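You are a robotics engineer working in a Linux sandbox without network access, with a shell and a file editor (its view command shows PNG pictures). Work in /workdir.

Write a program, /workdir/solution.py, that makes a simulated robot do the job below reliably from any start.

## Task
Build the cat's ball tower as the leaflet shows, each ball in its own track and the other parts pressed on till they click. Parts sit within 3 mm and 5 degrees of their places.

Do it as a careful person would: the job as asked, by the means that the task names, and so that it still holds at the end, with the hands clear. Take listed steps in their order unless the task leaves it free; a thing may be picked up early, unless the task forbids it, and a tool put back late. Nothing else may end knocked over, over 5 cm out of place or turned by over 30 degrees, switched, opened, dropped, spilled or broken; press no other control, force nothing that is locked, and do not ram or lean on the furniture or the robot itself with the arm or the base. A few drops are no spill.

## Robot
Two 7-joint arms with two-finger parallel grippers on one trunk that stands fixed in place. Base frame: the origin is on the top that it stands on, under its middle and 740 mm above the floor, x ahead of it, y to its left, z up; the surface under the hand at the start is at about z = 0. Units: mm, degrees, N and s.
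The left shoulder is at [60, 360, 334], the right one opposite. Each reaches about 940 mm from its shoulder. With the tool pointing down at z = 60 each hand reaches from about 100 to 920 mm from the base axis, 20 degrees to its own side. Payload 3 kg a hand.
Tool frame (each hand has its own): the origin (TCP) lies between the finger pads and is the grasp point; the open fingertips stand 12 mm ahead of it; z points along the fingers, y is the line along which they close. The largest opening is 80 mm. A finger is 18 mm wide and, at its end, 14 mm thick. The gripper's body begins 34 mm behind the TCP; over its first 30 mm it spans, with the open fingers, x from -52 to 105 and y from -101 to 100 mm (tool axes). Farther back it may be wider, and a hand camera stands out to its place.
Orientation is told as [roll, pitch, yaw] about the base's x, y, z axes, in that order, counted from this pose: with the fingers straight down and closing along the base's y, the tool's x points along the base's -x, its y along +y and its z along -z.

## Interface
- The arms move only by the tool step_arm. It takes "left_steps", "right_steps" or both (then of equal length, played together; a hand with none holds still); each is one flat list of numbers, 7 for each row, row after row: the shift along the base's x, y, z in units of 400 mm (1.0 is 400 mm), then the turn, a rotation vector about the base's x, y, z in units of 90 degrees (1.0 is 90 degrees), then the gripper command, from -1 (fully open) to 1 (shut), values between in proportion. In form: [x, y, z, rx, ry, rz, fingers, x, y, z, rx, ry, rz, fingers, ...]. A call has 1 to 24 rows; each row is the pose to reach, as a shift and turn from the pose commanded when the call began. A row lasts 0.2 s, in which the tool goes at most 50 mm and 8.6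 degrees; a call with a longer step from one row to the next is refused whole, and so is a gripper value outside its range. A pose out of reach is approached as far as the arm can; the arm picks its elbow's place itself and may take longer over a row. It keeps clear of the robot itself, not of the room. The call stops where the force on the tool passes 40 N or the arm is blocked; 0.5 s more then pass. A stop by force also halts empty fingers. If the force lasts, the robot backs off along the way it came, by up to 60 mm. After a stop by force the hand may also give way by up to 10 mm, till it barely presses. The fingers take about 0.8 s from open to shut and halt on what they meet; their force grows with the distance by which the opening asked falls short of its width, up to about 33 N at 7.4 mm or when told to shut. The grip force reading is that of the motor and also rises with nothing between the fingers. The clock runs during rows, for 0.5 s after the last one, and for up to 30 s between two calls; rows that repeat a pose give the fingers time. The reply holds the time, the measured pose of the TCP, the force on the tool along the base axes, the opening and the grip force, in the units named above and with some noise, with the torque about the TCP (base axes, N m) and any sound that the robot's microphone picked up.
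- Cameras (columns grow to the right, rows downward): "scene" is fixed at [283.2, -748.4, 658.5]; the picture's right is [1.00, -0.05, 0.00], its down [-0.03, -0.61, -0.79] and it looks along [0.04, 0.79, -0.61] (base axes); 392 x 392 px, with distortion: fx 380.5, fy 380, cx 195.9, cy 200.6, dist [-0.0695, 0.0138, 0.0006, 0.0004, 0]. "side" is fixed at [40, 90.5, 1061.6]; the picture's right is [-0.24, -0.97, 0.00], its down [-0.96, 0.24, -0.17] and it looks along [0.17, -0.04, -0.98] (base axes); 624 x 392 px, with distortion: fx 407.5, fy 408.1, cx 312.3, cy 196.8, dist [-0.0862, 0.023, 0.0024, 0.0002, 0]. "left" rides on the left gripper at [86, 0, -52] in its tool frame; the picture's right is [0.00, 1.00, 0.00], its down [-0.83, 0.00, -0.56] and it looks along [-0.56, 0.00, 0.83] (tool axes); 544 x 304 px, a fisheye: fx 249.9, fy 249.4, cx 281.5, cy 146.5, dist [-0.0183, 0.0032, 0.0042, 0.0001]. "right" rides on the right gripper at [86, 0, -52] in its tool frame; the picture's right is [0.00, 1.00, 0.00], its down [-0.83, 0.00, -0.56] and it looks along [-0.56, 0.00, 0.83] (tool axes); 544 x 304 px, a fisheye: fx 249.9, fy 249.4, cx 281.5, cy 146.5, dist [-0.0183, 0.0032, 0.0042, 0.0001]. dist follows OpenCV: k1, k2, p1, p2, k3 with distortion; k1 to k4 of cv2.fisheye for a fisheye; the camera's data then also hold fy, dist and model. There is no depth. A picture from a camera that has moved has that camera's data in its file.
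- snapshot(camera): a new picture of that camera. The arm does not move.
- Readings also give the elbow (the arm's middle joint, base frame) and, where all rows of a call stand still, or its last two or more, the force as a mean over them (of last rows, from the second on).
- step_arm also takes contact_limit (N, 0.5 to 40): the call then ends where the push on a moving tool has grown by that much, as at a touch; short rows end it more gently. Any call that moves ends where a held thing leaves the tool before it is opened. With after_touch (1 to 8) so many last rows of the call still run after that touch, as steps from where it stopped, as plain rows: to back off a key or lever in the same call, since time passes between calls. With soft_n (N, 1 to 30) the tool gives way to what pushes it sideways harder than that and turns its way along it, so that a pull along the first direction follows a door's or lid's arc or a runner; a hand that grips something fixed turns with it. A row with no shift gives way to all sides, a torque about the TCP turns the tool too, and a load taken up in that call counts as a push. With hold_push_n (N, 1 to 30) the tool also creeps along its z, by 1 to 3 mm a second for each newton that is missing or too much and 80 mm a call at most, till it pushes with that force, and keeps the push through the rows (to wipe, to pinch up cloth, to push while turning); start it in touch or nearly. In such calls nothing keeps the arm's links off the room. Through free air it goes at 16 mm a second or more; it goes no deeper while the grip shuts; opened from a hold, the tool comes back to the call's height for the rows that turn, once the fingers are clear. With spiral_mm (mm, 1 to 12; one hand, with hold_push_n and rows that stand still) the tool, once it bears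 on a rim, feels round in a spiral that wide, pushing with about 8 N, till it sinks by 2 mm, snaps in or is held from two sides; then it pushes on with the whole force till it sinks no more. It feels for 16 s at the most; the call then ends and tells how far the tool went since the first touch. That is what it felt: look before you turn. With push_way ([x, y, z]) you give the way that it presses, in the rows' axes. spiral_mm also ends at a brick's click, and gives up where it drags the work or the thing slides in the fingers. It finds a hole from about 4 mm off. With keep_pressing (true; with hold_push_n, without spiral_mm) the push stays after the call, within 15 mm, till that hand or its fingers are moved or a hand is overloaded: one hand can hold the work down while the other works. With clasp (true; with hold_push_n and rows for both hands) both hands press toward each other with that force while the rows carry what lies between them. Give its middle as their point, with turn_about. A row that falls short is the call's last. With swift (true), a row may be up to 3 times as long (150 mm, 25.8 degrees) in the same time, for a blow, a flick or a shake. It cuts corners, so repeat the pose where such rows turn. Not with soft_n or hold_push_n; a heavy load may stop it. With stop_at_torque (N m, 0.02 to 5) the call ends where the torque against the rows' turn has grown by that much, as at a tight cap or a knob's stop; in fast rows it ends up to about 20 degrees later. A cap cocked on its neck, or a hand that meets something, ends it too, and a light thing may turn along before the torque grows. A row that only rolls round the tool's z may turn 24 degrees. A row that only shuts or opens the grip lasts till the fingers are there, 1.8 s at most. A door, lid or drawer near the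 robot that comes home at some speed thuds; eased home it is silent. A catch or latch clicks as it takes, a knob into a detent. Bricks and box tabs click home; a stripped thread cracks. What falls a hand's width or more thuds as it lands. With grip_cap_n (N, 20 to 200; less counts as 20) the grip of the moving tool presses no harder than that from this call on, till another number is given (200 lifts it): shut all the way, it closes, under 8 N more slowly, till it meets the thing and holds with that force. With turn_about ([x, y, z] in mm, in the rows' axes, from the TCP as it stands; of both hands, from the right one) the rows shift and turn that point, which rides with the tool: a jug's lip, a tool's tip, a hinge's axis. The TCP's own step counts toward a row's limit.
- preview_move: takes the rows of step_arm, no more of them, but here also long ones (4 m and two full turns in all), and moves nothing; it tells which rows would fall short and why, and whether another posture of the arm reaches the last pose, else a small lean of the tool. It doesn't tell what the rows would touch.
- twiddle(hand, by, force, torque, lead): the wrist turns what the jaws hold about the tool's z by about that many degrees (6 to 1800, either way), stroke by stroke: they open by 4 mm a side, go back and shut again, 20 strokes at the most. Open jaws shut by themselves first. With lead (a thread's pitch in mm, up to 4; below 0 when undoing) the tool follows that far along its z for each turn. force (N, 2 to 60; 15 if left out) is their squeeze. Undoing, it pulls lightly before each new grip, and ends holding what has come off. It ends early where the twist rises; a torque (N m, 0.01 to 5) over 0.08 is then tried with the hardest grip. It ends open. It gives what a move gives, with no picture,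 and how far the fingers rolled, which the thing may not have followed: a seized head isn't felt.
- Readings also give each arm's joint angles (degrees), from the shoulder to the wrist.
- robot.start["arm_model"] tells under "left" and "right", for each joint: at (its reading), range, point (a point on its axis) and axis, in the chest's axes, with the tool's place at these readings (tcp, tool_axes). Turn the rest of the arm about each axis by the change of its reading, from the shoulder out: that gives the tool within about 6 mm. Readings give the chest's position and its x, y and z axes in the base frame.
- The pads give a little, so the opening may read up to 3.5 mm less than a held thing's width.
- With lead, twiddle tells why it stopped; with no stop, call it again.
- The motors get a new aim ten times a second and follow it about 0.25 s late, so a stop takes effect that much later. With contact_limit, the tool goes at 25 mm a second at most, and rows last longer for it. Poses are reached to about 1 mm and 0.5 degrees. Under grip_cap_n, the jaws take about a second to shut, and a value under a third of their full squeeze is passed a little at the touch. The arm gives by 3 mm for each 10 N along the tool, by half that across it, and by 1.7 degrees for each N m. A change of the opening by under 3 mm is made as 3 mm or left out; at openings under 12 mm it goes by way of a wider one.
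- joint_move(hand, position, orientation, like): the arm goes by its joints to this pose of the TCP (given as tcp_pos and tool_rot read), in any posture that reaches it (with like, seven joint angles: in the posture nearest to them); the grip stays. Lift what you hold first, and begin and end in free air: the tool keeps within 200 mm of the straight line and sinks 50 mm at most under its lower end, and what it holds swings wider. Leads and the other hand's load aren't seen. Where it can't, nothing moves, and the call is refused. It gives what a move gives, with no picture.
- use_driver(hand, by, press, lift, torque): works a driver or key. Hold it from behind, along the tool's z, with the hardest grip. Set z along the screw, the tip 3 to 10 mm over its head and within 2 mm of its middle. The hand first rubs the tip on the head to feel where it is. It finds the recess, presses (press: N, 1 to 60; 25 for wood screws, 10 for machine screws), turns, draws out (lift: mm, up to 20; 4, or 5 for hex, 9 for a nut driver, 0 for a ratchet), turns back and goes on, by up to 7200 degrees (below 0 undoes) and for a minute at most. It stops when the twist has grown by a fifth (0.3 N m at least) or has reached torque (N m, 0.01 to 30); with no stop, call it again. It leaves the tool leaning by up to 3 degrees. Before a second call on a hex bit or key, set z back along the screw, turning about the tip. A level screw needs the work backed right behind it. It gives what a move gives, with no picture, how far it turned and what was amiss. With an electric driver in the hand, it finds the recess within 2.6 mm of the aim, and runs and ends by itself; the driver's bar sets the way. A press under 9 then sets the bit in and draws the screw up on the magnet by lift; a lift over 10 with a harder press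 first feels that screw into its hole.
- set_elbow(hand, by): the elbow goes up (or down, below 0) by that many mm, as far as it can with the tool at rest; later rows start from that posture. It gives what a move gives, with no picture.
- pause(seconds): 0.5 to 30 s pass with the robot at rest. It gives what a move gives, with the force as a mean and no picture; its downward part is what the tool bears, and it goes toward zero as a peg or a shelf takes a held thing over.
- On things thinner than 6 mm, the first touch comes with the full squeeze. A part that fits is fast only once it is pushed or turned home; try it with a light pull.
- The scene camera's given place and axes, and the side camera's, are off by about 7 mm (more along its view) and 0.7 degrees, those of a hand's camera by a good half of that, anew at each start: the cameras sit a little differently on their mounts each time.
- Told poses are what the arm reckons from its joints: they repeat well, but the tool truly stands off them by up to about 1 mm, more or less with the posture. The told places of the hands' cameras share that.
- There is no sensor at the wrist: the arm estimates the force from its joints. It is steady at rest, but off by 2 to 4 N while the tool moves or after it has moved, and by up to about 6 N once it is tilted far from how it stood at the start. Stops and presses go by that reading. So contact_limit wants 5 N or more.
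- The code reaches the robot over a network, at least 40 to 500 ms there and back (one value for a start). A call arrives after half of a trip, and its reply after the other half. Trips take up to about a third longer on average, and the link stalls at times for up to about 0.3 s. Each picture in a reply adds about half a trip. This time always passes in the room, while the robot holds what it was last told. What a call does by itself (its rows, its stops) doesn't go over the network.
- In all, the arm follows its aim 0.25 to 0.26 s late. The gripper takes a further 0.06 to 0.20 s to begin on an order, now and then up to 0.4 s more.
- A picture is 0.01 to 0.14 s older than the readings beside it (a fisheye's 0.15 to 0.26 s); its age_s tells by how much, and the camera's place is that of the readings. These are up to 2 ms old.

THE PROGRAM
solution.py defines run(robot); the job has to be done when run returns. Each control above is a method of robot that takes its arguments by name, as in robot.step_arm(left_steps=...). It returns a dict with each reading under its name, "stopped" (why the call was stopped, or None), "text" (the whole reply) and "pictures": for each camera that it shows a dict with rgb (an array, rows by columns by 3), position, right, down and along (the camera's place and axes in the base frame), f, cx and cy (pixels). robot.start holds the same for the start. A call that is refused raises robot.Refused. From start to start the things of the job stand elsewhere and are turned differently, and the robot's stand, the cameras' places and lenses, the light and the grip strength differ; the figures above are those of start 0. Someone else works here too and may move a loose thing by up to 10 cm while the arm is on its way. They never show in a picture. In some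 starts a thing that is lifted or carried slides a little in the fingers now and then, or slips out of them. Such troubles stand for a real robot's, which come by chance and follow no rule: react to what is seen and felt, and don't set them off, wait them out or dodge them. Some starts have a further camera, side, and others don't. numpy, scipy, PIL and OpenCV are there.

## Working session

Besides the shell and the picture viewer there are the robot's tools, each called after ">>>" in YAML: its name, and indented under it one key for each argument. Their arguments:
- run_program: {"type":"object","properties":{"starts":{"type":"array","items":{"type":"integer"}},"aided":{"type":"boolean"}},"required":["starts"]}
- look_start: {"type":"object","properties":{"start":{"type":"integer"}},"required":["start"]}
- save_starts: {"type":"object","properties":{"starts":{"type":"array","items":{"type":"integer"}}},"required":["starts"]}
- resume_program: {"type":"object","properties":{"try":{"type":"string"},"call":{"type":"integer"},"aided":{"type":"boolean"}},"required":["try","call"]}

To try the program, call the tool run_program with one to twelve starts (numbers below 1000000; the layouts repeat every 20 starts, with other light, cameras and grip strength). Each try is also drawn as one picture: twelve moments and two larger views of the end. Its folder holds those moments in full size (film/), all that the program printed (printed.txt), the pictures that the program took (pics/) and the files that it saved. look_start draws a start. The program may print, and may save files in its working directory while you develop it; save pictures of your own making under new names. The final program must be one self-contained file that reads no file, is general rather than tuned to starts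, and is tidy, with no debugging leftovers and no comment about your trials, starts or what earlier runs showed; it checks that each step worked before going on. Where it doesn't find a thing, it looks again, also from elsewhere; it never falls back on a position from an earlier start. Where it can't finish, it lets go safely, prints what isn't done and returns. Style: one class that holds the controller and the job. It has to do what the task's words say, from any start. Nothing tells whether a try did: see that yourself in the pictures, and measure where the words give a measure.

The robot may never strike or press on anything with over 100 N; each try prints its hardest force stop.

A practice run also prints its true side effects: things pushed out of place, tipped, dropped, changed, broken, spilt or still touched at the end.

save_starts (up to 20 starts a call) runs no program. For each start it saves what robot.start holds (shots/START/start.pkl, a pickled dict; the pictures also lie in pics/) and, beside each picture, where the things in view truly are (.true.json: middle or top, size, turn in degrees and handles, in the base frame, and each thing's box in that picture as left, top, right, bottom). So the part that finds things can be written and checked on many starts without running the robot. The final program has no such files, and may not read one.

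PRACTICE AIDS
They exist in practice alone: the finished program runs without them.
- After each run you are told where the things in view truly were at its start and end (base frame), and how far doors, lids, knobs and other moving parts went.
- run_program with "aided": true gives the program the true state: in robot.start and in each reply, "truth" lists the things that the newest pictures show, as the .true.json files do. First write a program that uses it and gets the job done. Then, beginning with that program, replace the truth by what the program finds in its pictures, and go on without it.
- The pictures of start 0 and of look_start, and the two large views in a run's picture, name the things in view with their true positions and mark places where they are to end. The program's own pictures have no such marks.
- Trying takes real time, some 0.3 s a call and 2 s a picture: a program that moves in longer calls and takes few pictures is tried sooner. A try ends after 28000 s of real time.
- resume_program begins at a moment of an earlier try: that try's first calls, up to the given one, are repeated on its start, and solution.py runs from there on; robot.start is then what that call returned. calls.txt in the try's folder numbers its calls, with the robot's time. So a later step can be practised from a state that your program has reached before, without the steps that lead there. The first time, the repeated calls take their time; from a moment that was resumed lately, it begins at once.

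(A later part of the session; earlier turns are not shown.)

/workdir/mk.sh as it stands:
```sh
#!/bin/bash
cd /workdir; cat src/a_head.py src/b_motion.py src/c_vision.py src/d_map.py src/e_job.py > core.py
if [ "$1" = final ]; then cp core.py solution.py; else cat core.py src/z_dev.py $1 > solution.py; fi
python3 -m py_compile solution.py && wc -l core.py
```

```bash
cd /workdir && cat src/b_motion.py && cat src/z_dev.py
```

```text
    def __init__(self, robot):
        self.robot = robot
        self.readings = dict(robot.start)
        self.attitude = {hand: np.array(self.reading(hand, "tool_rot")[[2, 1]]) for hand in SIDE}
        self.opening = {hand: 80.0 for hand in SIDE}
        self.mount = {hand: np.zeros(6) for hand in SIDE}
        self.grid = np.dstack(np.meshgrid(np.arange(90, 730, CELL), np.arange(-660, 660, CELL), indexing="ij"))
        self.rims = self.heaps = np.full(self.grid.shape[:2], 999.0)
        self.leaflet = None
        self.hand_cloud = self.box_cloud(HAND_BOXES, 13)
        self.at = {}
        self.first_places = None
        self.built = ["base"]
        self.measured_by = None
        self.load = None
        self.home = None
        self.worker = "left"
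        self.clicks = 0
        self.snags = []
        self.doubts = []

    # ------------------------------------------------------------------ robot

    def call(self, control, **arguments):
        reply = getattr(self.robot, control)(**arguments)
        if control != "preview_move":
            self.readings.update(reply)
        self.clicks += any("heard" in line and ("snap" in line or "click" in line) for line in reply["text"].splitlines())
        return reply

    def reading(self, hand, name):
        return np.array(self.readings[f"{hand}_{name}"], float)

    def pose(self, hand):
        return np.r_[self.reading(hand, "tcp_pos"), self.attitude[hand]]

    def measured_axes(self, hand):
        return Rotation.from_euler("xyz", self.reading(hand, "tool_rot"), degrees=True).as_matrix() * [-1, 1, -1]

    def rows(self, hand, poses):
        """The argument of step_arm or preview_move that leads a hand through poses."""
        position, axes = self.reading(hand, "tcp_pos"), self.measured_axes(hand)
        rows = [np.r_[(pose[:3] - position) / 400, Rotation.from_matrix(self.axes(pose) @ axes.T).as_rotvec(degrees=True) / 90,
                      1 - self.opening[hand] / 40] for pose in poses]
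        return {f"{hand}_steps": np.concatenate(rows).tolist()}

    def stay(self, hand, count=1, **options):
        """Rows that move nothing but the fingers."""
        row = [0.0] * 6 + [1 - self.opening[hand] / 40]
        return self.call("step_arm", **{f"{hand}_steps": row * count}, **options)

    def jaws(self, hand, opening):
        self.opening[hand] = float(opening)
        self.stay(hand)
        return float(self.reading(hand, "grip_width"))

    def glide(self, hand, goal, step=44.0, touch=None):
        """An eased straight move with rows of at most step mm. Returns whether it ended at a touch."""
        if self.load is not None and self.load["hand"] == hand:
            step = min(step, 30.0)
        part = 0
        while part < 1:
            start = self.pose(hand)
            span = goal - start
            need = max(np.linalg.norm(span[:3]) / step, np.hypot(*span[3:]) / 7.8, 1e-6)
            part = min(1.0, 20 / need)
            count = int(np.ceil(need * part - 1e-9)) + (2 if step > 10 and need > 1 else 0)
            index = np.arange(1, count + 1)
            pace = np.cumsum(np.minimum(np.minimum(index, index[::-1]), 3 if step > 10 else 1))
            poses = [start + span * part * done for done in np.r_[pace, pace[-1]] / pace[-1]]
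            stopped = self.call("step_arm", **self.rows(hand, poses), **({"contact_limit": touch} if touch else {}))["stopped"]
            reached = min([start] + poses, key=lambda pose: np.linalg.norm(self.axes(pose) - self.measured_axes(hand)))
            self.attitude[hand] = (reached if stopped else poses[-1])[3:]
            self.check_load(hand)
            if stopped and touch and "left the tool" not in stopped:
                return True
            if stopped and "left the tool" not in stopped:
                raise RuntimeError(f"the {hand} arm was stopped: {stopped}")
            if stopped:
                part = 0
            elif np.linalg.norm(self.reading(hand, "tcp_pos") - poses[-1][:3]) > 8:
                self.attitude[hand] = reached[3:]
                raise RuntimeError(f"the {hand} arm fell short")
        return False

    def shift(self, hand, rise, step=4.0):
        """A slow move straight up."""
        self.glide(hand, self.pose(hand) + rise * UP, step)

    def check_load(self, hand):
        """Follows the held part, and notices when the fingers have lost it."""
        if self.load is None or self.load["hand"] != hand:
            return
        if self.reading(hand, "grip_width") < self.load["width"] - 7:
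            self.lose_load()
        self.at[self.load["name"]] = self.carried(self.reading(hand, "tcp_pos"), self.measured_axes(hand))

    def lose_load(self):
        name, self.load = self.load["name"], None
        self.at[name] = self.home
        raise RuntimeError(f"the {name} part slipped out of the fingers")

    def hold(self, hand, name, place):
        """Notes how a part sits in the hand."""
        axes = self.measured_axes(hand)
        self.load = {"hand": hand, "name": name, "width": float(self.reading(hand, "grip_width")),
                     "offset": (place[:3] - self.reading(hand, "tcp_pos")) @ axes, "axis": self.tilt(place)[:, 2] @ axes}
        self.at[name] = place

    def carried(self, position, axes):
        """The held part's place for a position and axes of the tool."""
        axis = UP[:3] if self.load["name"] in BALLS else axes @ self.load["axis"]
        lean = np.degrees(np.arccos(np.clip(axis[2], -1, 1))) / max(np.hypot(axis[0], axis[1]), 1e-9)
        return np.r_[position + axes @ self.load["offset"], -axis[1] * lean, axis[0] * lean]

    def bringing(self, point, yaw, pitch):
        """The pose that puts the held part's origin at a point."""
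        pose = np.r_[point[:3], yaw, pitch]
        pose[:3] -= self.axes(pose) @ self.load["offset"]
        return pose

    # ------------------------------------------------------------------ planning

    @staticmethod
    def box_cloud(boxes, spacing):
        clouds = []
        for box in boxes:
            ticks = [np.linspace(low, high, int((high - low) / spacing) + 2) for low, high in box.reshape(3, 2)]
            points = np.stack(np.meshgrid(*ticks), -1).reshape(-1, 3)
            clouds.append(points[((points == box[::2]) | (points == box[1::2])).any(1)])
        return np.concatenate(clouds)

    def room(self, hand, points, ignore=()):
        """How far points are from everything but the table, the cloth and the ignored parts."""
        other = OTHER[hand]
        boxes = np.vstack([HAND_BOXES, self.finger_boxes(self.opening[other])])
        gaps = [self.leaflet_gap(points), self.stand_gap(points), self.map_gap(points, self.rims, 12) + 2,
                self.box_gap((points - self.reading(other, "tcp_pos")) @ self.measured_axes(other), boxes) - 30]
        for name, place in self.at.items():
            if name not in ignore and np.linalg.norm(points[:, :2] - place[:2], axis=1).min() < 170:
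                gaps.append(self.part_gap(points, name, place))
        return np.min(gaps)

    def clearance(self, hand, pose, opening=None, working_on=()):
        """The room round a hand and its load. Fingers and load may touch the parts that it is working on."""
        axes = self.axes(pose)
        held = (self.load["name"],) if self.load is not None and self.load["hand"] == hand else ()
        if opening is None:
            opening = self.load["width"] if held else self.opening[hand]
        body = pose[:3] + self.hand_cloud @ axes.T
        near = pose[:3] + self.box_cloud(self.finger_boxes(opening), 8) @ axes.T
        if held:
            place = self.carried(pose[:3], axes)
            cloud = np.concatenate([self.rings(piece[::1 + len(piece) // 6], 24) for piece in SHAPES[held[0]]])
            near = np.vstack([near, place[:3] + cloud @ self.tilt(place).T])
        return min(self.room(hand, body, held), self.room(hand, near, held + tuple(working_on)), body[:, 2].min() - 4)

    def cloth_gap(self, pose):
        return self.map_gap(pose[:3] + self.hand_cloud @ self.axes(pose).T, self.heaps, 130).min()

    @staticmethod
    def bearing(hand, point):
        """Direction and distance of a point from the hand's shoulder."""
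        x, y = point[:2] - SHOULDER * [1, SIDE[hand]]
        return np.degrees(np.arctan2(y, x)), np.hypot(x, y)

    def strain(self, hand, pose):
        """How awkward a pose is for the arm."""
        wrist = pose[:3] - 210 * self.axes(pose)[:, 2]
        twist = abs(pose[3] - self.bearing(hand, pose)[0] / 2)
        return 0.08 * twist + 0.3 * max(twist - 100, 0) + 0.12 * abs(pose[4]) + 0.3 * max(300 - self.bearing(hand, wrist)[1], 0)

    def attitudes(self, hand, point, pitches, spacing=15):
        """Pairs of yaw and pitch for work at a point, the easiest first."""
        ahead = spacing * np.round(self.bearing(hand, point)[0] / spacing)
        pairs = [(ahead + turn, pitch) for turn in np.arange(-150, 151, spacing) for pitch in pitches]
        return sorted(pairs, key=lambda pair: self.strain(hand, np.r_[point[:2], 0, pair]))

    def route(self, hand, goal):
        """Waypoints: straight up, across at the lowest clear height, straight down."""
        start = self.pose(hand)
        for height in np.arange(min(start[2], goal[2]), 470, 30):
            first, second = (np.r_[pose[:2], max(pose[2], height), pose[3:]] for pose in (start, goal))
            count = 3 + int(np.linalg.norm(second[:3] - first[:3]) / 25 + np.linalg.norm(second[3:] - first[3:]) / 12)
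            if all(self.clearance(hand, pose) > 18 and self.cloth_gap(pose) > 10 for pose in np.linspace(first, second, count)):
                break
        return [first, second, goal]

    def in_reach(self, hand, waypoints):
        poses, before = [], self.pose(hand)
        for pose in waypoints:
            count = 1 + int(np.linalg.norm(pose[:3] - before[:3]) / 150 + np.linalg.norm(pose[3:] - before[3:]) / 50)
            poses += list(np.linspace(before, pose, count + 1)[1:])
            before = pose
        return "short" not in self.call("preview_move", **self.rows(hand, poses[-24:]))["text"]

    def follow(self, hand, waypoints):
        for pose in waypoints:
            if np.linalg.norm(pose - self.pose(hand)) > 1.5:
                self.glide(hand, pose)

    def approach(self, hand, goals, beyond=(), tries=36):
        """Goes to the first goal that the arm reaches, along with the heights beyond it. Returns that goal."""
        for goal in goals[:tries]:
            if self.clearance(hand, goal) < 8:
                continue
            path = self.route(hand, goal)
            outward = (path[0] + path[1]) / 2 + [90, 0, 0, 0, 0]
            for waypoints in (path, [path[0], outward] + path[1:]):
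                if waypoints is not path and (self.bearing(hand, outward)[1] > 380 or self.clearance(hand, outward) < 25):
                    continue
                if self.in_reach(hand, waypoints + [goal + rise * UP for rise in beyond]):
                    self.follow(hand, waypoints)
                    return goal
        raise RuntimeError(f"the {hand} arm finds no way")

    def travel(self, hand, goal):
        if np.linalg.norm(goal - self.pose(hand)) > 5:
            self.approach(hand, [goal])

    def park(self, hand):
        pose = np.multiply(PARK, [1, SIDE[hand], 1, SIDE[hand], 1])
        if self.load is not None and self.load["hand"] == hand:
            pose[4] = self.attitude[hand][1]
        self.travel(hand, pose)

    def make_room(self, hand):
        """Gets the other hand out of the way."""
        self.park(OTHER[hand])



# ======================= development hooks
import time
np.set_printoptions(precision=2,suppress=True,linewidth=170)
NM={'base':'cat tower base','orange':'middle ball track','green':'upper ball track','roof':'tower roof','stalk':'spring stalk','pompom':'felt pompom'}
HALF=dict(base=34,orange=28,green=28,roof=18,stalk=51.5,pompom=1)
class Dev(TowerBuilder):
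    n=0
    def call(s,c,**a):
        o=super().call(c,**a); s.n+=1
        if c=='snapshot' and 'truth' in o: s.truth=o['truth']
        ex=[l for l in o['text'].split('\n') if 'as much as was asked' not in l and not l.startswith(('left_','right_','chest','t:','left joints','right joints','taken','every row','truth','stops so far','head pan'))]
        if ex: print(f'   [{s.n}] t={s.readings["t"]}',c,[e[:150] for e in ex])
        return o
    def note(s,*w): print(f'  [{s.n}]',*w)
    def tr(s,name,place):
        L=[t for t in getattr(s,'truth',[]) if t['name']==NM.get(name,'track ball')]
        if not L: return ''
        t=min(L,key=lambda t:np.linalg.norm(np.array(t['centre'])-place[:3]))
        return f"err {place[:3]-(np.array(t['centre'])-[0,0,HALF.get(name,0)])} tilt {t['tilt']}"
    def fit(s,views,g,sl,*a,**k):
        pl,sh=super().fit(views,g,sl,*a,**k)
        for n in pl: sh[n]>0.5 and s.n>10 and print(f'    [{s.n}] fit {n} {views[-1]["hand"][0]}{len(views)} {pl[n]} {sh[n]:.2f}',s.tr(n,pl[n]))
        return pl,sh
    def hold(s,h,n,p):
        super().hold(h,n,p); print(f'  [{s.n}] hold',n,'off',s.load['offset'],'axis',s.load['axis'],'w',s.load['width'],'pose',s.pose(h))
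    def press(s,h,n):
        print(f'  [{s.n}] touch',s.load and s.at[s.load['name']],s.pose(h),s.reading(h,'force')); super().press(h,n); r=s.clicks
        print(f'  [{s.n}] pressed',r,s.pose(h),s.reading(h,'force'),s.reading(h,'grip_width')); return r
    def add(s,n):
        print(f'== [{s.n}] t={s.readings["t"]} add',n); super().add(n)
    def rescue_pompom(s,n):
        if n in s.built: return
        t=time.process_time(); s.note('walled',n,'pompom' in s.at and s.walled_in(s.at['pompom'],n),round(time.process_time()-t,1)); super().rescue_pompom(n)
    def survey(s):
        super().survey(); print('mount',s.mount,'leaflet',s.leaflet)
def run(robot):
    Dev(robot).build(); print(' '*2500)
import pickle,zlib,base64
_add=Dev.add
def add_saving(s,n):
    if not getattr(s,'saved',None): s.saved=set()
    if n not in s.saved and not getattr(s,'resumed',0):
        s.saved.add(n); st={k:v for k,v in s.__dict__.items() if k not in('robot','readings','grid','hand_cloud','truth')}
        for k in('rims','heaps'): st[k]=np.minimum(st[k],250).round().astype(np.uint8)
        open(f'state_{n}.bin','wb').write(zlib.compress(pickle.dumps(st)))
    _add(s,n)
Dev.add=add_saving
def restore(robot,blob,cls=None):
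    d=(cls or Dev).__new__(cls or Dev)
    start=dict(robot.start)
    if 'left_tool_rot' not in start: start=robot.pause(seconds=0.5)
    class R: pass
    r=R(); r.start=start; TowerBuilder.__init__(d,r); d.robot=robot
    d.__dict__.update(pickle.loads(zlib.decompress(base64.b64decode(blob))))
    d.rims=d.rims.astype(float); d.heaps=d.heaps.astype(float); d.resumed=1
    d.survey=lambda: None
    return d
```

```bash
cd /workdir && cat src/c_vision.py
```

```text
    # ------------------------------------------------------------------ geometry

    @staticmethod
    def axes(pose):
        """Tool axes (as columns) of a pose."""
        turn = Rotation.from_euler("yz", [pose[4], pose[3]], degrees=True)
        return turn.as_matrix() * [-1, 1, -1]

    @staticmethod
    def tilt(place):
        """Axes (as columns) of a part at a place."""
        return Rotation.from_rotvec([place[3], place[4], 0], degrees=True).as_matrix()

    @staticmethod
    def finger_boxes(opening):
        inner = opening / 2
        boxes = [(-9, 9, inner, inner + 14, -9, 12), (-11, 11, inner + 4, inner + 28, -36, -9)]
        return np.array(boxes + [(a, b, -d, -c, e, f) for a, b, c, d, e, f in boxes], float)

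    @staticmethod
    def box_gap(points, boxes):
        """Distance of each point from the nearest box."""
        points = points[..., None, :]
        outside = np.maximum(np.maximum(boxes[:, ::2] - points, points - boxes[:, 1::2]), 0)
        return np.linalg.norm(outside, axis=-1).min(-1)

    @staticmethod
    def piece_gap(points, piece):
        """Distance of points, given in a part's own frame, from one of its pieces."""
        height = points[..., 2]
        across = np.hypot(points[..., 0], points[..., 1]) - np.interp(height, piece[:, 1], piece[:, 0])
        along = np.maximum(piece[0, 1] - height, height - piece[-1, 1])
        outside = np.hypot(np.maximum(across, 0), np.maximum(along, 0))
        return outside + np.minimum(np.maximum(across, along), 0)

    def part_gap(self, points, name, place):
        local = (points - place[:3]) @ self.tilt(place)
        return np.min([self.piece_gap(local, piece) for piece in SHAPES[name]], axis=0)

    @staticmethod
    def stand_gap(points):
        """Distance from the feet of the robot's arms and trunk."""
        x, y = points[..., 0], np.abs(points[..., 1])
        return np.minimum(np.hypot(x - 45, y - SHOULDER[1]) - 88, np.hypot(x, y) - 70)

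    @staticmethod
    def rings(piece, count):
        angle = np.linspace(0, 2 * np.pi, count, endpoint=False)
        return np.concatenate([np.c_[r * np.cos(angle), r * np.sin(angle), np.full(count, z)]
                               for r, z in piece])

    # ------------------------------------------------------------------ pictures

    def look(self, hand):
        """A picture from a hand's camera, with where the hands stood."""
        picture = self.call("snapshot", camera=hand)["pictures"][hand]
        hands = []
        for each in SIDE:
            boxes = self.finger_boxes(self.reading(each, "grip_width"))
            if each != hand:
                boxes = np.vstack([boxes, HAND_BOXES])
            hands.append((self.reading(each, "tcp_pos"), self.measured_axes(each), boxes))
        return self.make_view(hand, picture, hands)

    @staticmethod
    def make_view(hand, picture, hands):
        rgb = cv2.GaussianBlur(np.asarray(picture["rgb"], np.float32), (0, 0), 0.6)
        light = cv2.GaussianBlur(np.asarray(picture["rgb"], np.float32) ** 1.8, (0, 0), 0.6)
        total = rgb.sum(2) + 10
        chroma = ((rgb[..., 0] - rgb[..., 1]) / total - 0.03) + 1j * ((rgb[..., 2] - rgb[..., 1]) / total + 0.03)
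        return {"hand": hand, "rgb": rgb, "light": light, "chroma": chroma, "fields": {}, "hands": hands,
                "position": np.array(picture["position"], float),
                "axes": np.array([picture["right"], picture["down"], picture["along"]], float),
                "focal": np.array([picture["f"], picture["fy"]]), "dist": np.array(picture["dist"], float),
                "centre": np.array([picture["cx"], picture["cy"]])}

    def eye(self, view):
        """Where the camera truly stood."""
        return view["position"] + self.mount[view["hand"]][:3] @ view["axes"]

    def project(self, view, points, mount=None):
        """Pixel coordinates of points in the base frame."""
        mount = self.mount[view["hand"]] if mount is None else mount
        local = (points - view["position"]) @ view["axes"].T - mount[:3]
        local = local @ Rotation.from_rotvec(mount[3:], degrees=True).as_matrix()
        off_axis = np.maximum(np.hypot(local[..., 0], local[..., 1]), 1e-9)
        angle = np.arctan2(off_axis, local[..., 2])
        bent = angle * np.polyval(np.r_[view["dist"][::-1], 1], np.minimum(angle, 1.4) ** 2)
        return view["centre"] + view["focal"] * local[..., :2] * (bent / off_axis)[..., None]

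    @staticmethod
    def in_frame(view, pixels, margin=2):
        height, width = view["rgb"].shape[:2]
        inside = (pixels >= margin) & (pixels <= np.array([width, height]) - 1 - margin)
        return inside.all(-1) & (np.linalg.norm((pixels - view["centre"]) / view["focal"], axis=-1) < 1.04)

    @staticmethod
    def sample(image, pixels):
        where = [pixels[..., 1], pixels[..., 0]]
        if image.ndim == 2:
            return map_coordinates(image, where, order=1, mode="nearest")
        return np.stack([map_coordinates(image[..., k], where, order=1, mode="nearest") for k in range(3)], -1)

    @staticmethod
    def field(view, name):
        """An image that is higher by about 1 on the part than around it."""
        if name not in view["fields"]:
            rgb, saturation = view["rgb"], np.abs(view["chroma"])
            if name == "roof":
                field = 3.5 * np.log(rgb.min(2) + 25)
            elif name == "stalk":
                field = -2 * np.log(rgb.max(2) + 15) - 5 * np.clip(saturation - 0.04, 0, 0.3)
            else:
                hue, width, low, high = COLOURS[name]
                off_hue = np.abs(np.angle(view["chroma"] * np.exp(-1j * np.radians(hue)), deg=True))
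                field = np.clip((saturation - low) / (high - low), 0, 1) * np.clip(3 - 2.5 * off_hue / width, 0, 1)
                if name == "pompom":
                    field *= cv2.erode(np.clip((0.42 - saturation) / 0.1, 0, 1), np.ones((5, 5), np.uint8))
            view["fields"][name] = field.astype(np.float32)
        return view["fields"][name]

    def unhidden(self, view, points, scene):
        """Which points the camera sees past the hands and the parts in the scene."""
        eye = self.eye(view)
        reach = np.linalg.norm(points - eye, axis=1)
        steps = np.minimum(np.arange(4, reach.max(), 3.0), reach[:, None] - 25)
        rays = points[:, None] + (steps / reach[:, None])[..., None] * (eye - points)[:, None]
        seen = np.ones(len(points), bool)
        for position, axes, boxes in view["hands"]:
            seen &= self.box_gap((rays - position) @ axes, boxes).min(1) > 2
        for name, place in scene.items():
            seen &= self.part_gap(rays, name, place).min(1) > 1
        return seen

    def outline(self, view, name, place, scene):
        """Points on the part's silhouette, in its own frame, with their pixels and outward normals."""
        eye = (self.eye(view) - place[:3]) @ self.tilt(place)
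        found = []
        for piece in SHAPES[name][:3]:
            cloud = self.rings(piece, 120 if len(piece) < 5 else 48)
            ahead = cloud.mean(0) - eye
            frame = np.linalg.svd(ahead[None])[2]
            local = (cloud - eye) @ frame.T
            flat = local[:, 1:] / np.abs(local[:, :1])
            order = cv2.convexHull(flat.astype(np.float32), returnPoints=False).ravel()
            loop = cloud[np.r_[order, order[0]]]
            pixels = self.project(view, place[:3] + loop @ self.tilt(place).T)
            run = np.r_[0, np.cumsum(np.linalg.norm(np.diff(pixels, axis=0), axis=1))]
            at = np.linspace(0, run[-1], int(np.clip(run[-1] / 1.5, 16, 160)), endpoint=False)
            points = np.stack([np.interp(at, run, loop[:, k]) for k in range(3)], 1)
            pixels = self.project(view, place[:3] + points @ self.tilt(place).T)
            normals = (np.roll(pixels, -1, 0) - np.roll(pixels, 1, 0))[:, ::-1] * [1, -1]
            normals /= np.linalg.norm(normals, axis=1, keepdims=True) + 1e-9
            normals *= np.sign(np.sum(normals * (pixels - pixels.mean(0))))
            sight = (points - eye) / np.linalg.norm(points - eye, axis=1, keepdims=True)
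            line = points[:, None] + np.arange(-130, 130, 2.0)[:, None] * sight[:, None]
            free = self.in_frame(view, pixels, 4)
            for other in SHAPES[name]:
                if other is not piece:
                    free &= self.piece_gap(line, other).min(1) > 0.8
            found.append(np.c_[points, pixels, normals][free])
        found = np.concatenate(found)
        if len(found):
            rest = {other: at for other, at in scene.items() if other != name}
            found = found[self.unhidden(view, place[:3] + found[:, :3] @ self.tilt(place).T, rest)]
        return found[:, :3], found[:, 3:5], found[:, 5:]

    def edges(self, view, name, place, scene, reach):
        """The part's border in the picture, sought within reach pixels of its outline."""
        points, pixels, normals = self.outline(view, name, place, scene)
        steps = np.arange(-reach - 3, reach + 3.1, 0.5)
        track = pixels[:, None] + steps[:, None] * normals[:, None]
        level = self.sample(self.field(view, name), track)
        beyond = (level[:, 8:-4] + level[:, 10:-2]) / 2
        score = (level[:, 2:-10] + level[:, 4:-8]) / 2 - beyond
        if name in SPHERES:
            # A sheen can wash the colour out at the border, so any sharp step counts a little.
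            tone = np.log(self.sample(view["rgb"], track) + 25)
            step = np.linalg.norm(tone[:, 3:-9] - tone[:, 9:-3], axis=2)
            score = 6 * step * np.clip(0.35 + score, 0, 1) * (1 - 0.8 * beyond)
        best = np.argmax(np.sqrt(np.maximum(score, 0)) * (1 - 0.4 * (steps[6:-6] / reach) ** 2), axis=1)
        rows = np.arange(len(points))
        near = track[rows[:, None], best[:, None] + np.arange(1, 12)]
        colour = self.sample(view["light"], near)
        change = colour[:, 1] - colour[:, -2]
        good = score[rows, best] > 0.35
        if name in COLOURS:
            shade = colour[:, 1] + colour[:, -2]
            shade /= np.linalg.norm(shade, axis=1, keepdims=True) + 1e-9
            change -= 0.7 * shade * np.sum(change * shade, axis=1, keepdims=True)
            inward = pixels[:, None] - np.arange(2, 15 + reach, 2)[:, None] * normals[:, None]
            good &= self.sample(self.field(view, name), inward).max(1, initial=0) > 0.3
        else:
            good &= self.sample(np.abs(view["chroma"]), near[:, 1]) < 0.11
        slope = np.maximum(-np.diff(np.sum(colour * change[:, None], axis=2), axis=1), 0) ** 2
        shift = steps[best + 6] + slope @ np.arange(-2.25, 2.3, 0.5) / (slope.sum(1) + 1e-9)
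        return points[good], (pixels + shift[:, None] * normals)[good], normals[good], len(points)

    def fit(self, views, guesses, slack, reaches=(8, 4, 2, 2), calibrate=False):
        """Fits parts to their borders in the views.

        slack holds each part's prior spread per coordinate. Returns the places and, for each part, the
        least share of its visible outline that lies on its border in any view that shows it."""
        names = list(guesses)
        pairs = [(v, k) for v in range(len(views)) for k in range(len(names))]
        spread = np.concatenate([slack[name] for name in names] + [
            np.full(3 * len(views), 0.4), np.full(len(pairs), 0.35), [3.5, 3.5, 6, 0.35, 0.35, 0.35] if calibrate else []])
        cuts = np.cumsum([5 * len(names), 3 * len(views), len(pairs)])
        start = np.array([guesses[name] for name in names], float)

        def unpack(state):
            moves, shifts, swells, mount = np.split(state * spread, cuts)
            return start + moves.reshape(-1, 5), shifts.reshape(-1, 3), swells, mount if calibrate else None

        def misses(state, borders):
            places, shifts, swells, mount = unpack(state)
            for (v, k), swell, (points, pixels, normals, _) in zip(pairs, swells, borders):
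                world = places[k, :3] + shifts[v] + points @ self.tilt(places[k]).T
                yield np.sum((self.project(views[v], world, mount) - pixels) * normals, axis=1) + swell - 0.2

        def residuals(state, borders, scale):
            robust = [np.sign(miss) * scale * np.sqrt(np.log1p((miss / scale) ** 2)) * 4 * np.sqrt(30 / (len(miss) + 30))
                      for miss in misses(state, borders)]
            return np.concatenate(robust + [state])

        state = np.zeros(len(spread))
        for reach in reaches:
            places, _, _, mount = unpack(state)
            if calibrate and state.any():
                self.mount[views[0]["hand"]] = mount
            scene = {**self.at, **dict(zip(names, places))}
            borders = [self.edges(views[v], names[k], places[k], scene, reach) for v, k in pairs]
            state = least_squares(residuals, state, args=(borders, reach / 4), max_nfev=12).x
        places, _, _, mount = unpack(state)
        if calibrate:
            self.mount[views[0]["hand"]] = mount
        shares = {name: [] for name in names}
        for (_, k), miss, border in zip(pairs, misses(state, borders), borders):
            if border[3] >= 12:
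                shares[names[k]].append(np.sum(np.abs(miss) < 1) / border[3])
        return dict(zip(names, places)), {name: min(share, default=0) for name, share in shares.items()}

    def plan_view(self, view, height):
        """Pixels of the table's grid at a height, and which of its cells the picture shows."""
        if "clear" not in view:
            clear = np.ones(view["rgb"].shape[:2], np.uint8)
            for position, axes, boxes in view["hands"]:
                for box in boxes:
                    corners = np.stack(np.meshgrid(box[:2], box[2:4], box[4:]), -1).reshape(-1, 3) @ axes.T + position
                    if ((corners - view["position"]) @ view["axes"][2]).min() > 5:
                        cv2.fillConvexPoly(clear, cv2.convexHull(self.project(view, corners).astype(np.int32)), 0)
            view["clear"] = cv2.erode(clear, np.ones((7, 7), np.uint8)).astype(np.float32)
        pixels = self.project(view, np.dstack([self.grid, np.full(self.grid.shape[:2], height)]))
        return pixels, self.in_frame(view, pixels) & (self.sample(view["clear"], pixels) > 0.5)

    def spots(self, view, name, origin, count=5):
        """The likeliest places of a standing part: where it differs from what lies all round it."""
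        responses = []
        for radius, height in SECTIONS[name]:
            pixels, shown = self.plan_view(view, origin + height)
            level = self.sample(self.field(view, name), pixels) * shown
            span = np.arange(-int(radius / CELL) - 4, int(radius / CELL) + 5) * CELL
            offset = span[:, None] + 1j * span
            inner = (np.abs(offset) <= radius - 1) & (np.abs(offset) > radius - 12)
            outer = (np.abs(offset) > radius + 2) & (np.abs(offset) <= radius + 10)

            def mean_over(zone):
                kernel = zone.astype(np.float32) / zone.sum()
                weight = cv2.filter2D(shown.astype(np.float32), -1, kernel, borderType=cv2.BORDER_CONSTANT)
                total = cv2.filter2D(level, -1, kernel, borderType=cv2.BORDER_CONSTANT)
                return total / np.maximum(weight, 0.01), weight > 0.6

            sectors = []
            for way in np.exp(2j * np.pi * np.arange(8) / 8):
                sector = np.abs(np.angle(offset / way)) <= np.pi / 8
                inside, seen_inside = mean_over(inner & sector if radius > 20 else inner)
                outside, seen_outside = mean_over(outer & sector)
                sectors.append(np.where(seen_inside & seen_outside, np.tanh(inside - outside), 0.1))
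            responses.append(np.average(np.sort(sectors, axis=0), axis=0, weights=[2, 3, 3, 2, 1, 1, 1, 1]))
        score = np.mean(responses, axis=0)
        ground = np.dstack([self.grid, np.zeros(score.shape)])
        score[(self.leaflet_gap(ground) < 5) | (self.stand_gap(ground) < 0)] = 0
        peaks = (score >= cv2.dilate(score, np.ones((9, 9), np.uint8))) & (score > 0.15)
        return [np.r_[xy, origin, 0, 0] for xy in self.grid[peaks][np.argsort(-score[peaks])[:count]]]
```

```bash
cd /workdir && cat src/d_map.py; cat lg.sh ed.py mkres.py; ls runs runs/027 runs/027/* | head -100
```

```text
    # ------------------------------------------------------------------ surroundings

    def map_surroundings(self, views):
        """Maps the trays' rims, heaps of cloth and the leaflet. Tells whether the leaflet's front edge was seen."""
        rims, heaps, inspected = np.zeros((3,) + self.grid.shape[:2], bool)
        fronts = []
        for view in views:
            pixels, shown = self.plan_view(view, 4)
            covered = np.zeros(view["rgb"].shape[:2], np.uint8)
            for name, place in self.at.items():
                cloud = np.concatenate([self.rings(piece + [5, 0], 24) for piece in SHAPES[name]])
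                cloud = place[:3] + np.vstack([cloud, cloud * [1, 1, 0]]) @ self.tilt(place).T
                cv2.fillConvexPoly(covered, cv2.convexHull(self.project(view, cloud).astype(np.int32)), 1)
            shown &= (self.sample(covered, pixels) == 0) & (self.stand_gap(self.grid) > 0)
            shown &= self.grid[..., 1] * SIDE[view["hand"]] > -120
            trusted = cv2.erode(shown.astype(np.uint8), np.ones((5, 5), np.uint8)) > 0
            warmth = self.sample(np.real(view["chroma"] * np.exp(1j * np.radians(40))), pixels)
            warmth = cv2.GaussianBlur(warmth, (0, 0), 1.0)
            wood = np.percentile(warmth[shown], 65)
            forward, sideways = np.gradient(warmth)
            steep = np.hypot(forward, sideways)
            border = trusted & (steep > 0.11 * wood + 0.002) & (steep >= 0.8 * cv2.dilate(steep, np.ones((3, 3))))
            border &= cv2.erode(warmth, np.ones((5, 5))) < 0.5 * wood
            rims |= border
            inspected |= trusted
            brightness = self.sample(view["rgb"].min(2), pixels)
            pale_beyond = np.roll(brightness, -4, 0) > 1.15 * np.roll(brightness, 4, 0)
            fronts.append(self.grid[border & (-forward > 0.9 * steep) & pale_beyond & (self.grid[..., 0] > 380)])
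            cold = (shown & (warmth < -0.06)).astype(np.uint8)
            heaps |= cv2.morphologyEx(cold, cv2.MORPH_OPEN, np.ones((15, 15), np.uint8)) > 0
        self.rims, self.heaps = (CELL * distance_transform_edt(~cells) if cells.any() else np.full(cells.shape, 999.0)
                                 for cells in (self.bridged(rims, inspected), heaps))
        return self.find_leaflet(np.concatenate(fronts))

    @staticmethod
    def bridged(rims, inspected):
        """Carries straight rims on through the cells that were hidden."""
        lines = cv2.HoughLinesP(rims.astype(np.uint8), 1, np.pi / 180, 22, minLineLength=25, maxLineGap=30)
        near, result = cv2.dilate(rims.astype(np.uint8), np.ones((3, 3))) > 0, rims.copy()
        for start, end in np.reshape([] if lines is None else lines, (-1, 2, 2)):
            beyond = 15 * (end - start) / np.linalg.norm(end - start)
            ends = np.rint([start - beyond, end + beyond]).astype(int).tolist()
            line = cv2.line(np.zeros(rims.shape, np.uint8), *ends, 1) > 0
            if np.sum(line & near) > max(20, 0.55 * np.sum(line & inspected)):
                result |= line & ~inspected
        return result

    def find_leaflet(self, fronts):
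        """Takes the longest straight run of these points for the leaflet's front edge."""
        best = []
        for angle in np.radians(np.arange(-20, 20.1, 1.0)):
            depth = fronts @ [np.cos(angle), np.sin(angle)]
            for edge in np.arange(380, 720, 2.0):
                on_line = np.abs(depth - edge) < 3.5
                if on_line.sum() > len(best):
                    best, line = fronts[on_line], (angle, edge)
        if len(best) < 40:
            return False
        ahead = np.array([np.cos(line[0]), np.sin(line[0])])
        along = np.array([-ahead[1], ahead[0]])
        ends = np.percentile(best @ along, [2, 98])
        seen = np.ptp(ends) / 2
        self.leaflet = (ahead, along, line[1], ends.mean(), max(seen, LEAFLET_WIDTH - seen) + 10)
        return True

    def leaflet_gap(self, points):
        """Distance from the leaflet, which leans back from its front edge."""
        if self.leaflet is None:
            return np.full(points.shape[:-1], np.inf)
        ahead, along, edge, middle, half = self.leaflet
        face = (edge - points[..., :2] @ ahead) * np.cos(LEAFLET_LEAN) + points[..., 2] * np.sin(LEAFLET_LEAN)
        return np.max([face, np.abs(points[..., :2] @ along - middle) - half, points[..., 2] - LEAFLET_HEIGHT], axis=0)

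    def map_gap(self, points, distances, height):
        """Distance from the mapped things of a height."""
        cells = np.clip(np.rint((points[:, :2] - self.grid[0, 0]) / CELL).astype(int), 0, np.array(distances.shape) - 1)
        return np.hypot(np.maximum(distances[cells[:, 0], cells[:, 1]] - 3, 0), np.maximum(points[:, 2] - height, 0))

    # ------------------------------------------------------------------ finding parts

    def filled(self, view, name, place):
        """Whether the inside of the part's outline has the part's look."""
        _, pixels, normals = self.outline(view, name, place, self.at)
        inner = pixels - 3 * normals if name not in SPHERES else (pixels + self.project(view, place[:3])) / 2
        if name in COLOURS:
            return np.mean(self.sample(self.field(view, name), inner)) > 0.4
        return np.mean(self.sample(np.abs(view["chroma"]), inner) < 0.11) > 0.6

    def confirm(self, views, name, guess, slack=(10, 10, 3, 0.05, 0.05), reaches=(8, 4, 2, 2), needed=None):
        """The part's place near a guess, or None if the pictures don't show it there."""
        places, shares = self.fit(views, {name: guess}, {name: slack}, reaches)
        needed = needed or (0.78 if name in SPHERES + ("stalk",) else 0.6)
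        if shares[name] >= needed and self.filled(views[-1], name, places[name]):
            return places[name]
        return None

    def spot(self, view, name, height):
        """The part's place anywhere in the view, near the given height, or None."""
        known = [np.r_[self.at[name][:2], height, 0, 0]] if name in self.at else []
        for guess in known + self.spots(view, name, height):
            if name == "pompom" and any(np.linalg.norm(guess[:3] - self.at[ball][:3]) < 22 for ball in BALLS if ball in self.at):
                continue
            place = self.confirm([view], name, guess, (10, 10, 1 if name == "stalk" else 3, 0.05, 0.05))
            if place is not None and abs(place[2] - height) < (9 if self.mount[view["hand"]].any() else 25):
                return place
        return None

    def spot_all(self, views, names):
        """Notes the places of loose parts, each as the hand on its side sees it."""
        for name in names:
            found = [(view["hand"], self.spot(view, name, LOOSE[name])) for view in views]
            found = [(place[1] * SIDE[hand], place) for hand, place in found if place is not None]
            if found:
                self.at[name] = max(found, key=lambda each: each[0])[1]

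    def outlook(self, hand, pose):
        """Takes a picture from one of the high poses, given for the left hand."""
        self.travel(hand, np.multiply(pose, [1, SIDE[hand], 1, SIDE[hand], 1]))
        return self.look(hand)

    def search(self, name, height):
        """Looks for a part from one high pose after the other."""
        first = "left" if self.at.pop(name, np.zeros(2))[1] > 0 else "right"
        for pose in OUTLOOKS:
            for hand in (first, OTHER[first]):
                if self.load is None or self.load["hand"] != hand:
                    self.make_room(hand)
                    place = self.spot(self.outlook(hand, pose), name, height)
                    if place is not None:
                        self.at[name] = place
                        return place
        raise RuntimeError(f"the {name} part is nowhere to be seen")

    def survey(self):
        """Finds the parts and the surroundings, and calibrates both hand cameras on the base."""
        for hand in SIDE:
            self.glide(hand, np.maximum(self.pose(hand), [-np.inf, -np.inf, 400, -np.inf, -np.inf]))
        views = {hand: self.outlook(hand, OUTLOOKS[0]) for hand in SIDE}
        self.map_surroundings(views.values())
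        self.spot_all(views.values(), ("base",) + STEPS)
        if not self.map_surroundings(views.values()):
            views.update({hand + " again": self.outlook(hand, OUTLOOKS[1]) for hand in SIDE})
        for hand in ("right", "left"):
            self.attempt(f"calibrating the {hand} camera", self.calibrate, hand, views[hand])
        self.spot_all(views.values(), STEPS)
        self.first_places = np.array([place[:2] for place in self.at.values()])
        self.map_surroundings(views.values())

    def calibrate(self, hand, overview):
        """Works out how the camera sits on its mount, from views of the base from opposite sides."""
        self.mount[hand] = np.zeros(6)
        base = self.at["base"] if "base" in self.at else self.search("base", 0)
        self.make_room(hand)
        views = []
        for yaw in (60, -80) if hand == "left" else (-60, 80):
            self.approach(hand, [np.r_[base[:2], 150, yaw + turn, pitch] for pitch in (4, 15) for turn in (0, -20, 20)])
            views.append(self.look(hand))
            seen = self.spot(views[-1], "base", 0)
            if seen is None:
                self.search("base", 0)
                raise RuntimeError("the base isn't where it was")
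            if np.linalg.norm(seen[:2] - base[:2]) > 25:
                self.at["base"] = seen
                raise RuntimeError("the base has moved")
        for chosen in ([overview] + views, views):
            self.mount[hand] = np.zeros(6)
            places, shares = self.fit(chosen, {"base": base * [1, 1, 0, 0, 0]}, {"base": (30, 30, 0.2, 0.05, 0.05)},
                                      (16, 8, 4, 2, 2), calibrate=True)
            if shares["base"] > 0.7:
                self.at["base"], self.measured_by = places["base"], hand
                return
        raise RuntimeError("the views of the base don't agree")

    def top(self):
        """The tower's highest wide part."""
        return [name for name in self.built if name not in SPHERES + ("stalk",)][-1]

    def tower_is(self, place, hand):
        """Notes where a hand has seen the tower's axis."""
        shift = np.r_[place[:2] - self.at["base"][:2], 0, 0, 0]
        for name in self.built:
            self.at[name] = self.at[name] + shift if name in BALLS else np.r_[place[:2], SEAT[name], 0, 0]
        self.measured_by = hand

    def find_tower(self, view):
        """Updates the tower's place from a view; tells whether the view showed it."""
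        top = self.top()
        place = self.confirm([view], top, self.at[top], (10, 10, 0.5, 0.05, 0.05))
        if place is None:
            tower = {name: self.at.pop(name) for name in self.built}
            place = self.spot(view, top, SEAT[top])
            self.at.update(tower)
        if place is not None:
            self.tower_is(place, view["hand"])
        return place is not None

    def view_tower(self, hand):
        """Measures the tower from close above with a free hand. Returns the view."""
        self.make_room(hand)
        for _ in range(4):
            before = self.at["base"][:2]
            height = SEAT[self.top()] + (150 if "stalk" not in self.built else 190)
            self.approach(hand, [np.r_[before, height, yaw, pitch] for yaw, pitch in self.attitudes(hand, before, (5, 20))])
            view = self.look(hand)
            if not self.find_tower(view):
                if not any(self.find_tower(self.outlook(hand, pose)) for pose in OUTLOOKS):
                    break
            elif np.linalg.norm(self.at["base"][:2] - before) < 15:
                return view
        raise RuntimeError("the tower isn't to be seen")
#!/bin/bash
# brief log of a run: lg.sh 023 [starts]
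r=$1; shift
for d in ${@:-$(ls -d runs/${r}_start* | sed 's/.*start//' | sort -n)}; do echo "#### $d"; grep -v "fit \|^ *$\|\] hold \|\] touch \|\] pressed 1\|heard: snap'\]$\|^mount\|^== \|walled .* False" runs/${r}_start$d/printed.txt | cut -c1-${W:-200} | awk '/preview_move/{n++; if(n>2)next} !/preview_move/{n=0} {print}' | head -${N:-25}; done
def sub(path, old, new):
    path='src/'+path+'.py' if '/' not in path else path
    s=open(path).read(); assert s.count(old)==1,(path,old,s.count(old)); open(path,'w').write(s.replace(old,new))
# mkres.py RUNDIR name [extra.py]: dev build that goes on from the start of that step
import sys,pickle,zlib,base64,subprocess,glob
run,name=sys.argv[1:3]
raw=open(glob.glob(f'runs/{run}/**/state_{name}.bin',recursive=True)[0],'rb').read()
print('call',pickle.loads(zlib.decompress(raw))['n'])
extra=open(sys.argv[3]).read() if len(sys.argv)>3 else ''
open('/tmp/res.py','w').write(f'''
BLOB={base64.b64encode(raw)!r}
def run(robot):
    global STEPS
    d=restore(robot,BLOB); add=d.add; d.add=lambda n: None if n in d.built else add(n)
    d.build(); print(' '*2500)
'''+extra)
subprocess.run(['./mk.sh','/tmp/res.py'])
runs:
002_start0
003_start7
004_start7
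005_start4
006_start7
007_start7
008_start7
009_start7
010_start7
011_start7
012_start7
013_start7
014_start7
015_start7
016_start7
017_start4
018_start0
018_start11
018_start12
018_start13
018_start16
018_start2
018_start3
018_start5
018_start6
018_start9
019_start7
020_start7
021_start0
021_start1
021_start2
021_start3
021_start4
021_start5
022_start0
023_start0
023_start10
023_start11
023_start12
023_start3
023_start6
023_start8
023_start9
024_start13
024_start14
024_start15
024_start16
024_start17
024_start18
024_start19
024_start3
025_start13
026_start13
027_start0
027_start12
027_start16
027_start17
027_start3
027_start6ls: cannot access 'runs/027': No such file or directory
ls: cannot access 'runs/027/*': No such file or directory
```

```bash
cd /workdir && ls runs/027_start0 && sed -n '/add stalk/,$p' runs/027_start0/printed.txt | cut -c1-220 | head -120
```

```text
calls.txt
film.png
printed.txt
solution.py
state_blue.bin
state_green.bin
state_orange.bin
state_pompom.bin
state_red.bin
state_roof.bin
state_stalk.bin
state_yellow.bin
== [210] t=363.1 add stalk
    [214] fit stalk r1 [ 215.04 -345.33    5.97    0.     -0.01] 1.00 err [ 0.04  1.67 -0.53] tilt 0
    [216] fit stalk r2 [ 214.68 -345.42    6.01    0.02   -0.01] 1.00 err [-0.32  1.58 -0.49] tilt 0
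  [220] hold stalk off [-69.89  -0.    58.43] axis [ 0.76  0.   -0.65] w 12.5 pose [ 214.2 -345.9   97.1    0.    50. ]
    [224] fit stalk r1 [238.08  25.11 200.99  -0.33  -0.23] 0.88 err [-0.92  0.11 -0.51] tilt 1
  [224] hold stalk off [-70.03   0.5   59.06] axis [ 0.76  0.   -0.64] w 12.5 pose [238.1   24.9  292.6   30.    49.82]
    [224] fit roof r1 [238.43  25.95 144.13   0.    -0.  ] 1.00 err [-0.57  0.95  0.13] tilt 0
   [229] t=413.6 step_arm ['the right tool went since the first touch: [-5.5, -0.5, -3.1]']
    [235] fit roof l1 [238.66  25.5  144.19  -0.01  -0.  ] 1.00 err [-0.34  0.5   0.19] tilt 0
adding the stalk part: the stalk part didn't find its seat
== [235] t=425.3 add stalk
    [240] fit stalk r1 [239.73  25.66 198.96  -0.31  -0.17] 0.87 err [-1.27  0.66 -6.54] tilt 4
    [240] fit stalk r1 [245.22  29.48 209.99   2.75  -5.62] 0.93 err [4.22 4.48 4.49] tilt 4
  [240] hold stalk off [-69.18   0.43  47.33] axis [ 0.83  0.01 -0.56] w 12.8 pose [238.1   25.1  293.4   30.    49.84]
    [240] fit roof r1 [238.82  25.88 144.15   0.    -0.  ] 1.00 err [-0.18  0.88  0.15] tilt 0
   [244] t=457.8 step_arm ['the right tool went since the first touch: [-1.9, -5.2, -2.2]']
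    [250] fit roof l1 [238.56  25.65 144.15  -0.01  -0.  ] 1.00 err [-0.44  0.65  0.15] tilt 0
adding the stalk part: the stalk part didn't find its seat
== [250] t=469.1 add stalk
    [255] fit stalk r1 [238.57  25.46 200.83  -0.28  -0.21] 0.87 err [-0.43  0.46  1.33] tilt 1
  [255] hold stalk off [-69.65   0.45  47.43] axis [ 0.83  0.01 -0.56] w 12.8 pose [239.2   25.4  285.1   30.    56.14]
    [255] fit roof r1 [238.5   25.79 144.14  -0.    -0.  ] 1.00 err [-0.5   0.79  0.14] tilt 0
  [259] touch [237.81  26.08 171.03  -0.33  -0.24] [238.4   26.1  255.3   30.    56.14] [0.3 0.2 4.6]
   [262] t=490.4 step_arm ['heard: snap']
  [263] pressed 1 [238.8   26.   254.1   30.    56.14] [ 0.3 -0.3  6.8] 12.8
    [268] fit stalk r1 [238.8   26.2  167.99  -0.     0.  ] 1.00 err [-0.2   1.2  -0.51] tilt 0
== [268] t=500.0 add pompom
    [273] fit pompom r1 [409.36 -53.4   17.67   0.     0.  ] 0.99 err [ 0.36 -1.4   1.67] tilt 0
    [275] fit pompom r2 [409.32 -53.43  16.83  -0.    -0.  ] 0.99 err [ 0.32 -1.43  0.83] tilt 0
  [280] hold pompom off [-0.82  0.    7.04] axis [ 0.17  0.01 -0.99] w 33.3 pose [409.1 -53.1  23.9 120.   10. ]
    [285] fit pompom r1 [238.11  26.4  320.25  -0.39  -0.11] 0.87 err [-0.89  0.4   0.25] tilt 0
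  [285] hold pompom off [-1.08  1.3   7.68] axis [ 0.17  0.01 -0.99] w 33.3 pose [239.   25.4 328.   30.    9.9]
    [285] fit roof r1 [238.43  25.76 144.04   0.    -0.01] 1.00 err [-0.57  0.76  0.04] tilt 0
    [285] fit stalk r1 [238.21  25.96 167.92   0.01  -0.04] 0.99 err [-0.79  0.96 -0.58] tilt 0
   [297] t=553.6 step_arm ['heard: snap']
  [297] touch None [238.9  26.5 306.8  30.    0. ] [0.3 0.2 2. ]
  [297] pressed 1 [238.9  26.5 306.8  30.    0. ] [0.3 0.2 2. ] 0.0
    [301] fit pompom r1 [238.2   25.73 277.     0.    -0.  ] 0.96 err [-0.8   0.73  1.  ] tilt 0
The tower is built.
                                                                                                                                                                                                                            
```

```bash
cd /workdir && sed -n '220,232p' runs/027_start0/calls.txt | cut -c1-260; grep -h "\] touch" runs/02[1-7]*/printed.txt | awk '{print}' | grep -v None | cut -c1-150 | awk '$5>160 || $6>160' | head -60; grep -c "since the first" runs/02[1-7]*/printed.txt
```

```text
220 382.8 s step_arm
221 384.9 s step_arm
222 385.3 s preview_move
223 389.4 s step_arm
224 389.6 s snapshot
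225 391.6 s step_arm
226 393.2 s step_arm
227 394.7 s step_arm
228 396.3 s step_arm
229 413.6 s step_arm
230 416.4 s step_arm
231 416.7 s preview_move
232 421.4 s step_arm
  [215] touch [364.92 -32.6  169.45   0.03   0.4 ] [365.1  -32.2  260.5   30.    20.46] [-0.1 -1.3  6.5]
  [216] touch [392.61 -74.4  170.71  -0.21  -0.52] [391.9  -74.5  263.1   15.    21.05] [-0.4  0.1  0.5]
  [203] touch [273.57   0.59 171.34  -0.44  -0.17] [273.4    1.6  262.1   30.    51.23] [ 2.4 -1.1  1.1]
  [206] touch [272.2  -29.25 172.39   0.46   0.24] [272.3  -29.9  263.6   30.    39.93] [ 0.5 -1.1 -0.4]
  [249] touch [238.23  27.32 168.33   0.22  -0.19] [238.3   26.5  259.    30.    49.98] [2.5 1.4 6. ]
  [211] touch [323.28 -37.82 168.36   0.16  -0.05] [322.3  -38.4  263.5   30.    30.62] [-0.5  2.5 -0.4]
  [212] touch [345.38  13.53 167.38  -0.22   0.02] [345.6   13.9  259.5   30.    40.07] [-0.4 -2.7  1. ]
  [225] touch [251.   -35.9  170.44  -0.25   0.05] [250.7  -35.9  262.    30.    50.03] [-1.8 -0.3  1.5]
  [210] touch [353.78 -82.95 170.26   0.36  -0.15] [355.1  -83.1  259.5   15.    21.34] [ 2.7 -2.4  1.3]
  [224] touch [268.82 -46.09 171.51  -0.21  -0.04] [268.7  -46.   262.2   30.    29.93] [ 1.9 -0.3  1.8]
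  [243] touch [394.37  11.36 172.05  -0.73  -0.43] [395.4   13.3  261.1   30.    21.51] [0.1 0.  2.1]
  [210] touch [326.68  21.5  169.77   0.31   0.03] [327.5   21.4  260.5   30.    21.83] [-0.7 -1.5  0.2]
  [212] touch [313.66 -33.29 166.93  -0.11   0.27] [314.1  -33.5  257.2   30.    20.31] [1.2 1.  0.1]
  [236] touch [315.79 -89.64 170.81   0.67   0.25] [312.8  -92.1  268.2   30.    30.52] [-1.3  0.2  0. ]
  [212] touch [377.33 -14.21 172.27   0.18  -0.2 ] [379.8  -12.9  261.2   30.    22.37] [-0.4 -0.7  2.2]
  [212] touch [364.59 -29.7  170.4    0.23  -0.07] [364.1  -30.3  262.4   30.    20.68] [-0.4  0.   1.8]
  [211] touch [287.71 -42.31 168.31   0.32  -0.  ] [286.7  -43.1  261.5   30.    30.36] [-1.6  0.4  1. ]
  [222] touch [314.75 -17.78 168.89  -0.12  -0.4 ] [314.   -17.9  260.8   30.    30.29] [ 1.5 -0.8  3.3]
  [221] touch [274.12 -31.18 168.28   0.05   0.17] [274.   -31.2  259.7   30.    29.88] [-0.5  0.8  1.8]
  [213] touch [353.13 -82.56 171.71   0.34   0.53] [356.   -82.7  261.1   15.    21.57] [ 2.5 -1.8  1.6]
  [259] touch [237.81  26.08 171.03  -0.33  -0.24] [238.4   26.1  255.3   30.    56.14] [0.3 0.2 4.6]
  [214] touch [250.14 -35.08 169.27  -0.16  -0.15] [249.2  -35.8  261.3   30.    49.75] [-0.4  1.   2.3]
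  [236] touch [363.02 -28.92 170.26  -0.27   0.21] [363.8  -29.1  261.1   30.    20.88] [ 0.3 -1.   2.2]
  [222] touch [286.24 -41.01 170.24   0.03   0.23] [287.8  -39.9  260.4   30.    30.72] [-1.2 -0.5  1. ]
  [213] touch [354.31 -83.67 167.98  -0.26   0.11] [354.3  -83.7  259.6   15.    20.13] [ 1.6 -1.6  1.8]
  [224] touch [267.95 -45.56 168.83   0.05  -0.1 ] [268.   -45.4  260.2   30.    30.51] [ 1.7 -0.5  0.7]
runs/021_start0/printed.txt:0
runs/021_start1/printed.txt:0
runs/021_start2/printed.txt:0
runs/021_start3/printed.txt:0
runs/021_start4/printed.txt:0
runs/021_start5/printed.txt:0
runs/022_start0/printed.txt:0
runs/023_start0/printed.txt:0
runs/023_start10/printed.txt:0
runs/023_start11/printed.txt:0
runs/023_start12/printed.txt:0
runs/023_start3/printed.txt:0
runs/023_start6/printed.txt:0
runs/023_start8/printed.txt:1
runs/023_start9/printed.txt:0
runs/024_start13/printed.txt:0
runs/024_start14/printed.txt:0
runs/024_start15/printed.txt:0
runs/024_start16/printed.txt:0
runs/024_start17/printed.txt:0
runs/024_start18/printed.txt:0
runs/024_start19/printed.txt:0
runs/024_start3/printed.txt:0
runs/025_start13/printed.txt:0
runs/026_start13/printed.txt:0
runs/027_start0/printed.txt:3
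runs/027_start12/printed.txt:0
runs/027_start16/printed.txt:0
runs/027_start17/printed.txt:0
runs/027_start3/printed.txt:0
runs/027_start6/printed.txt:0
```

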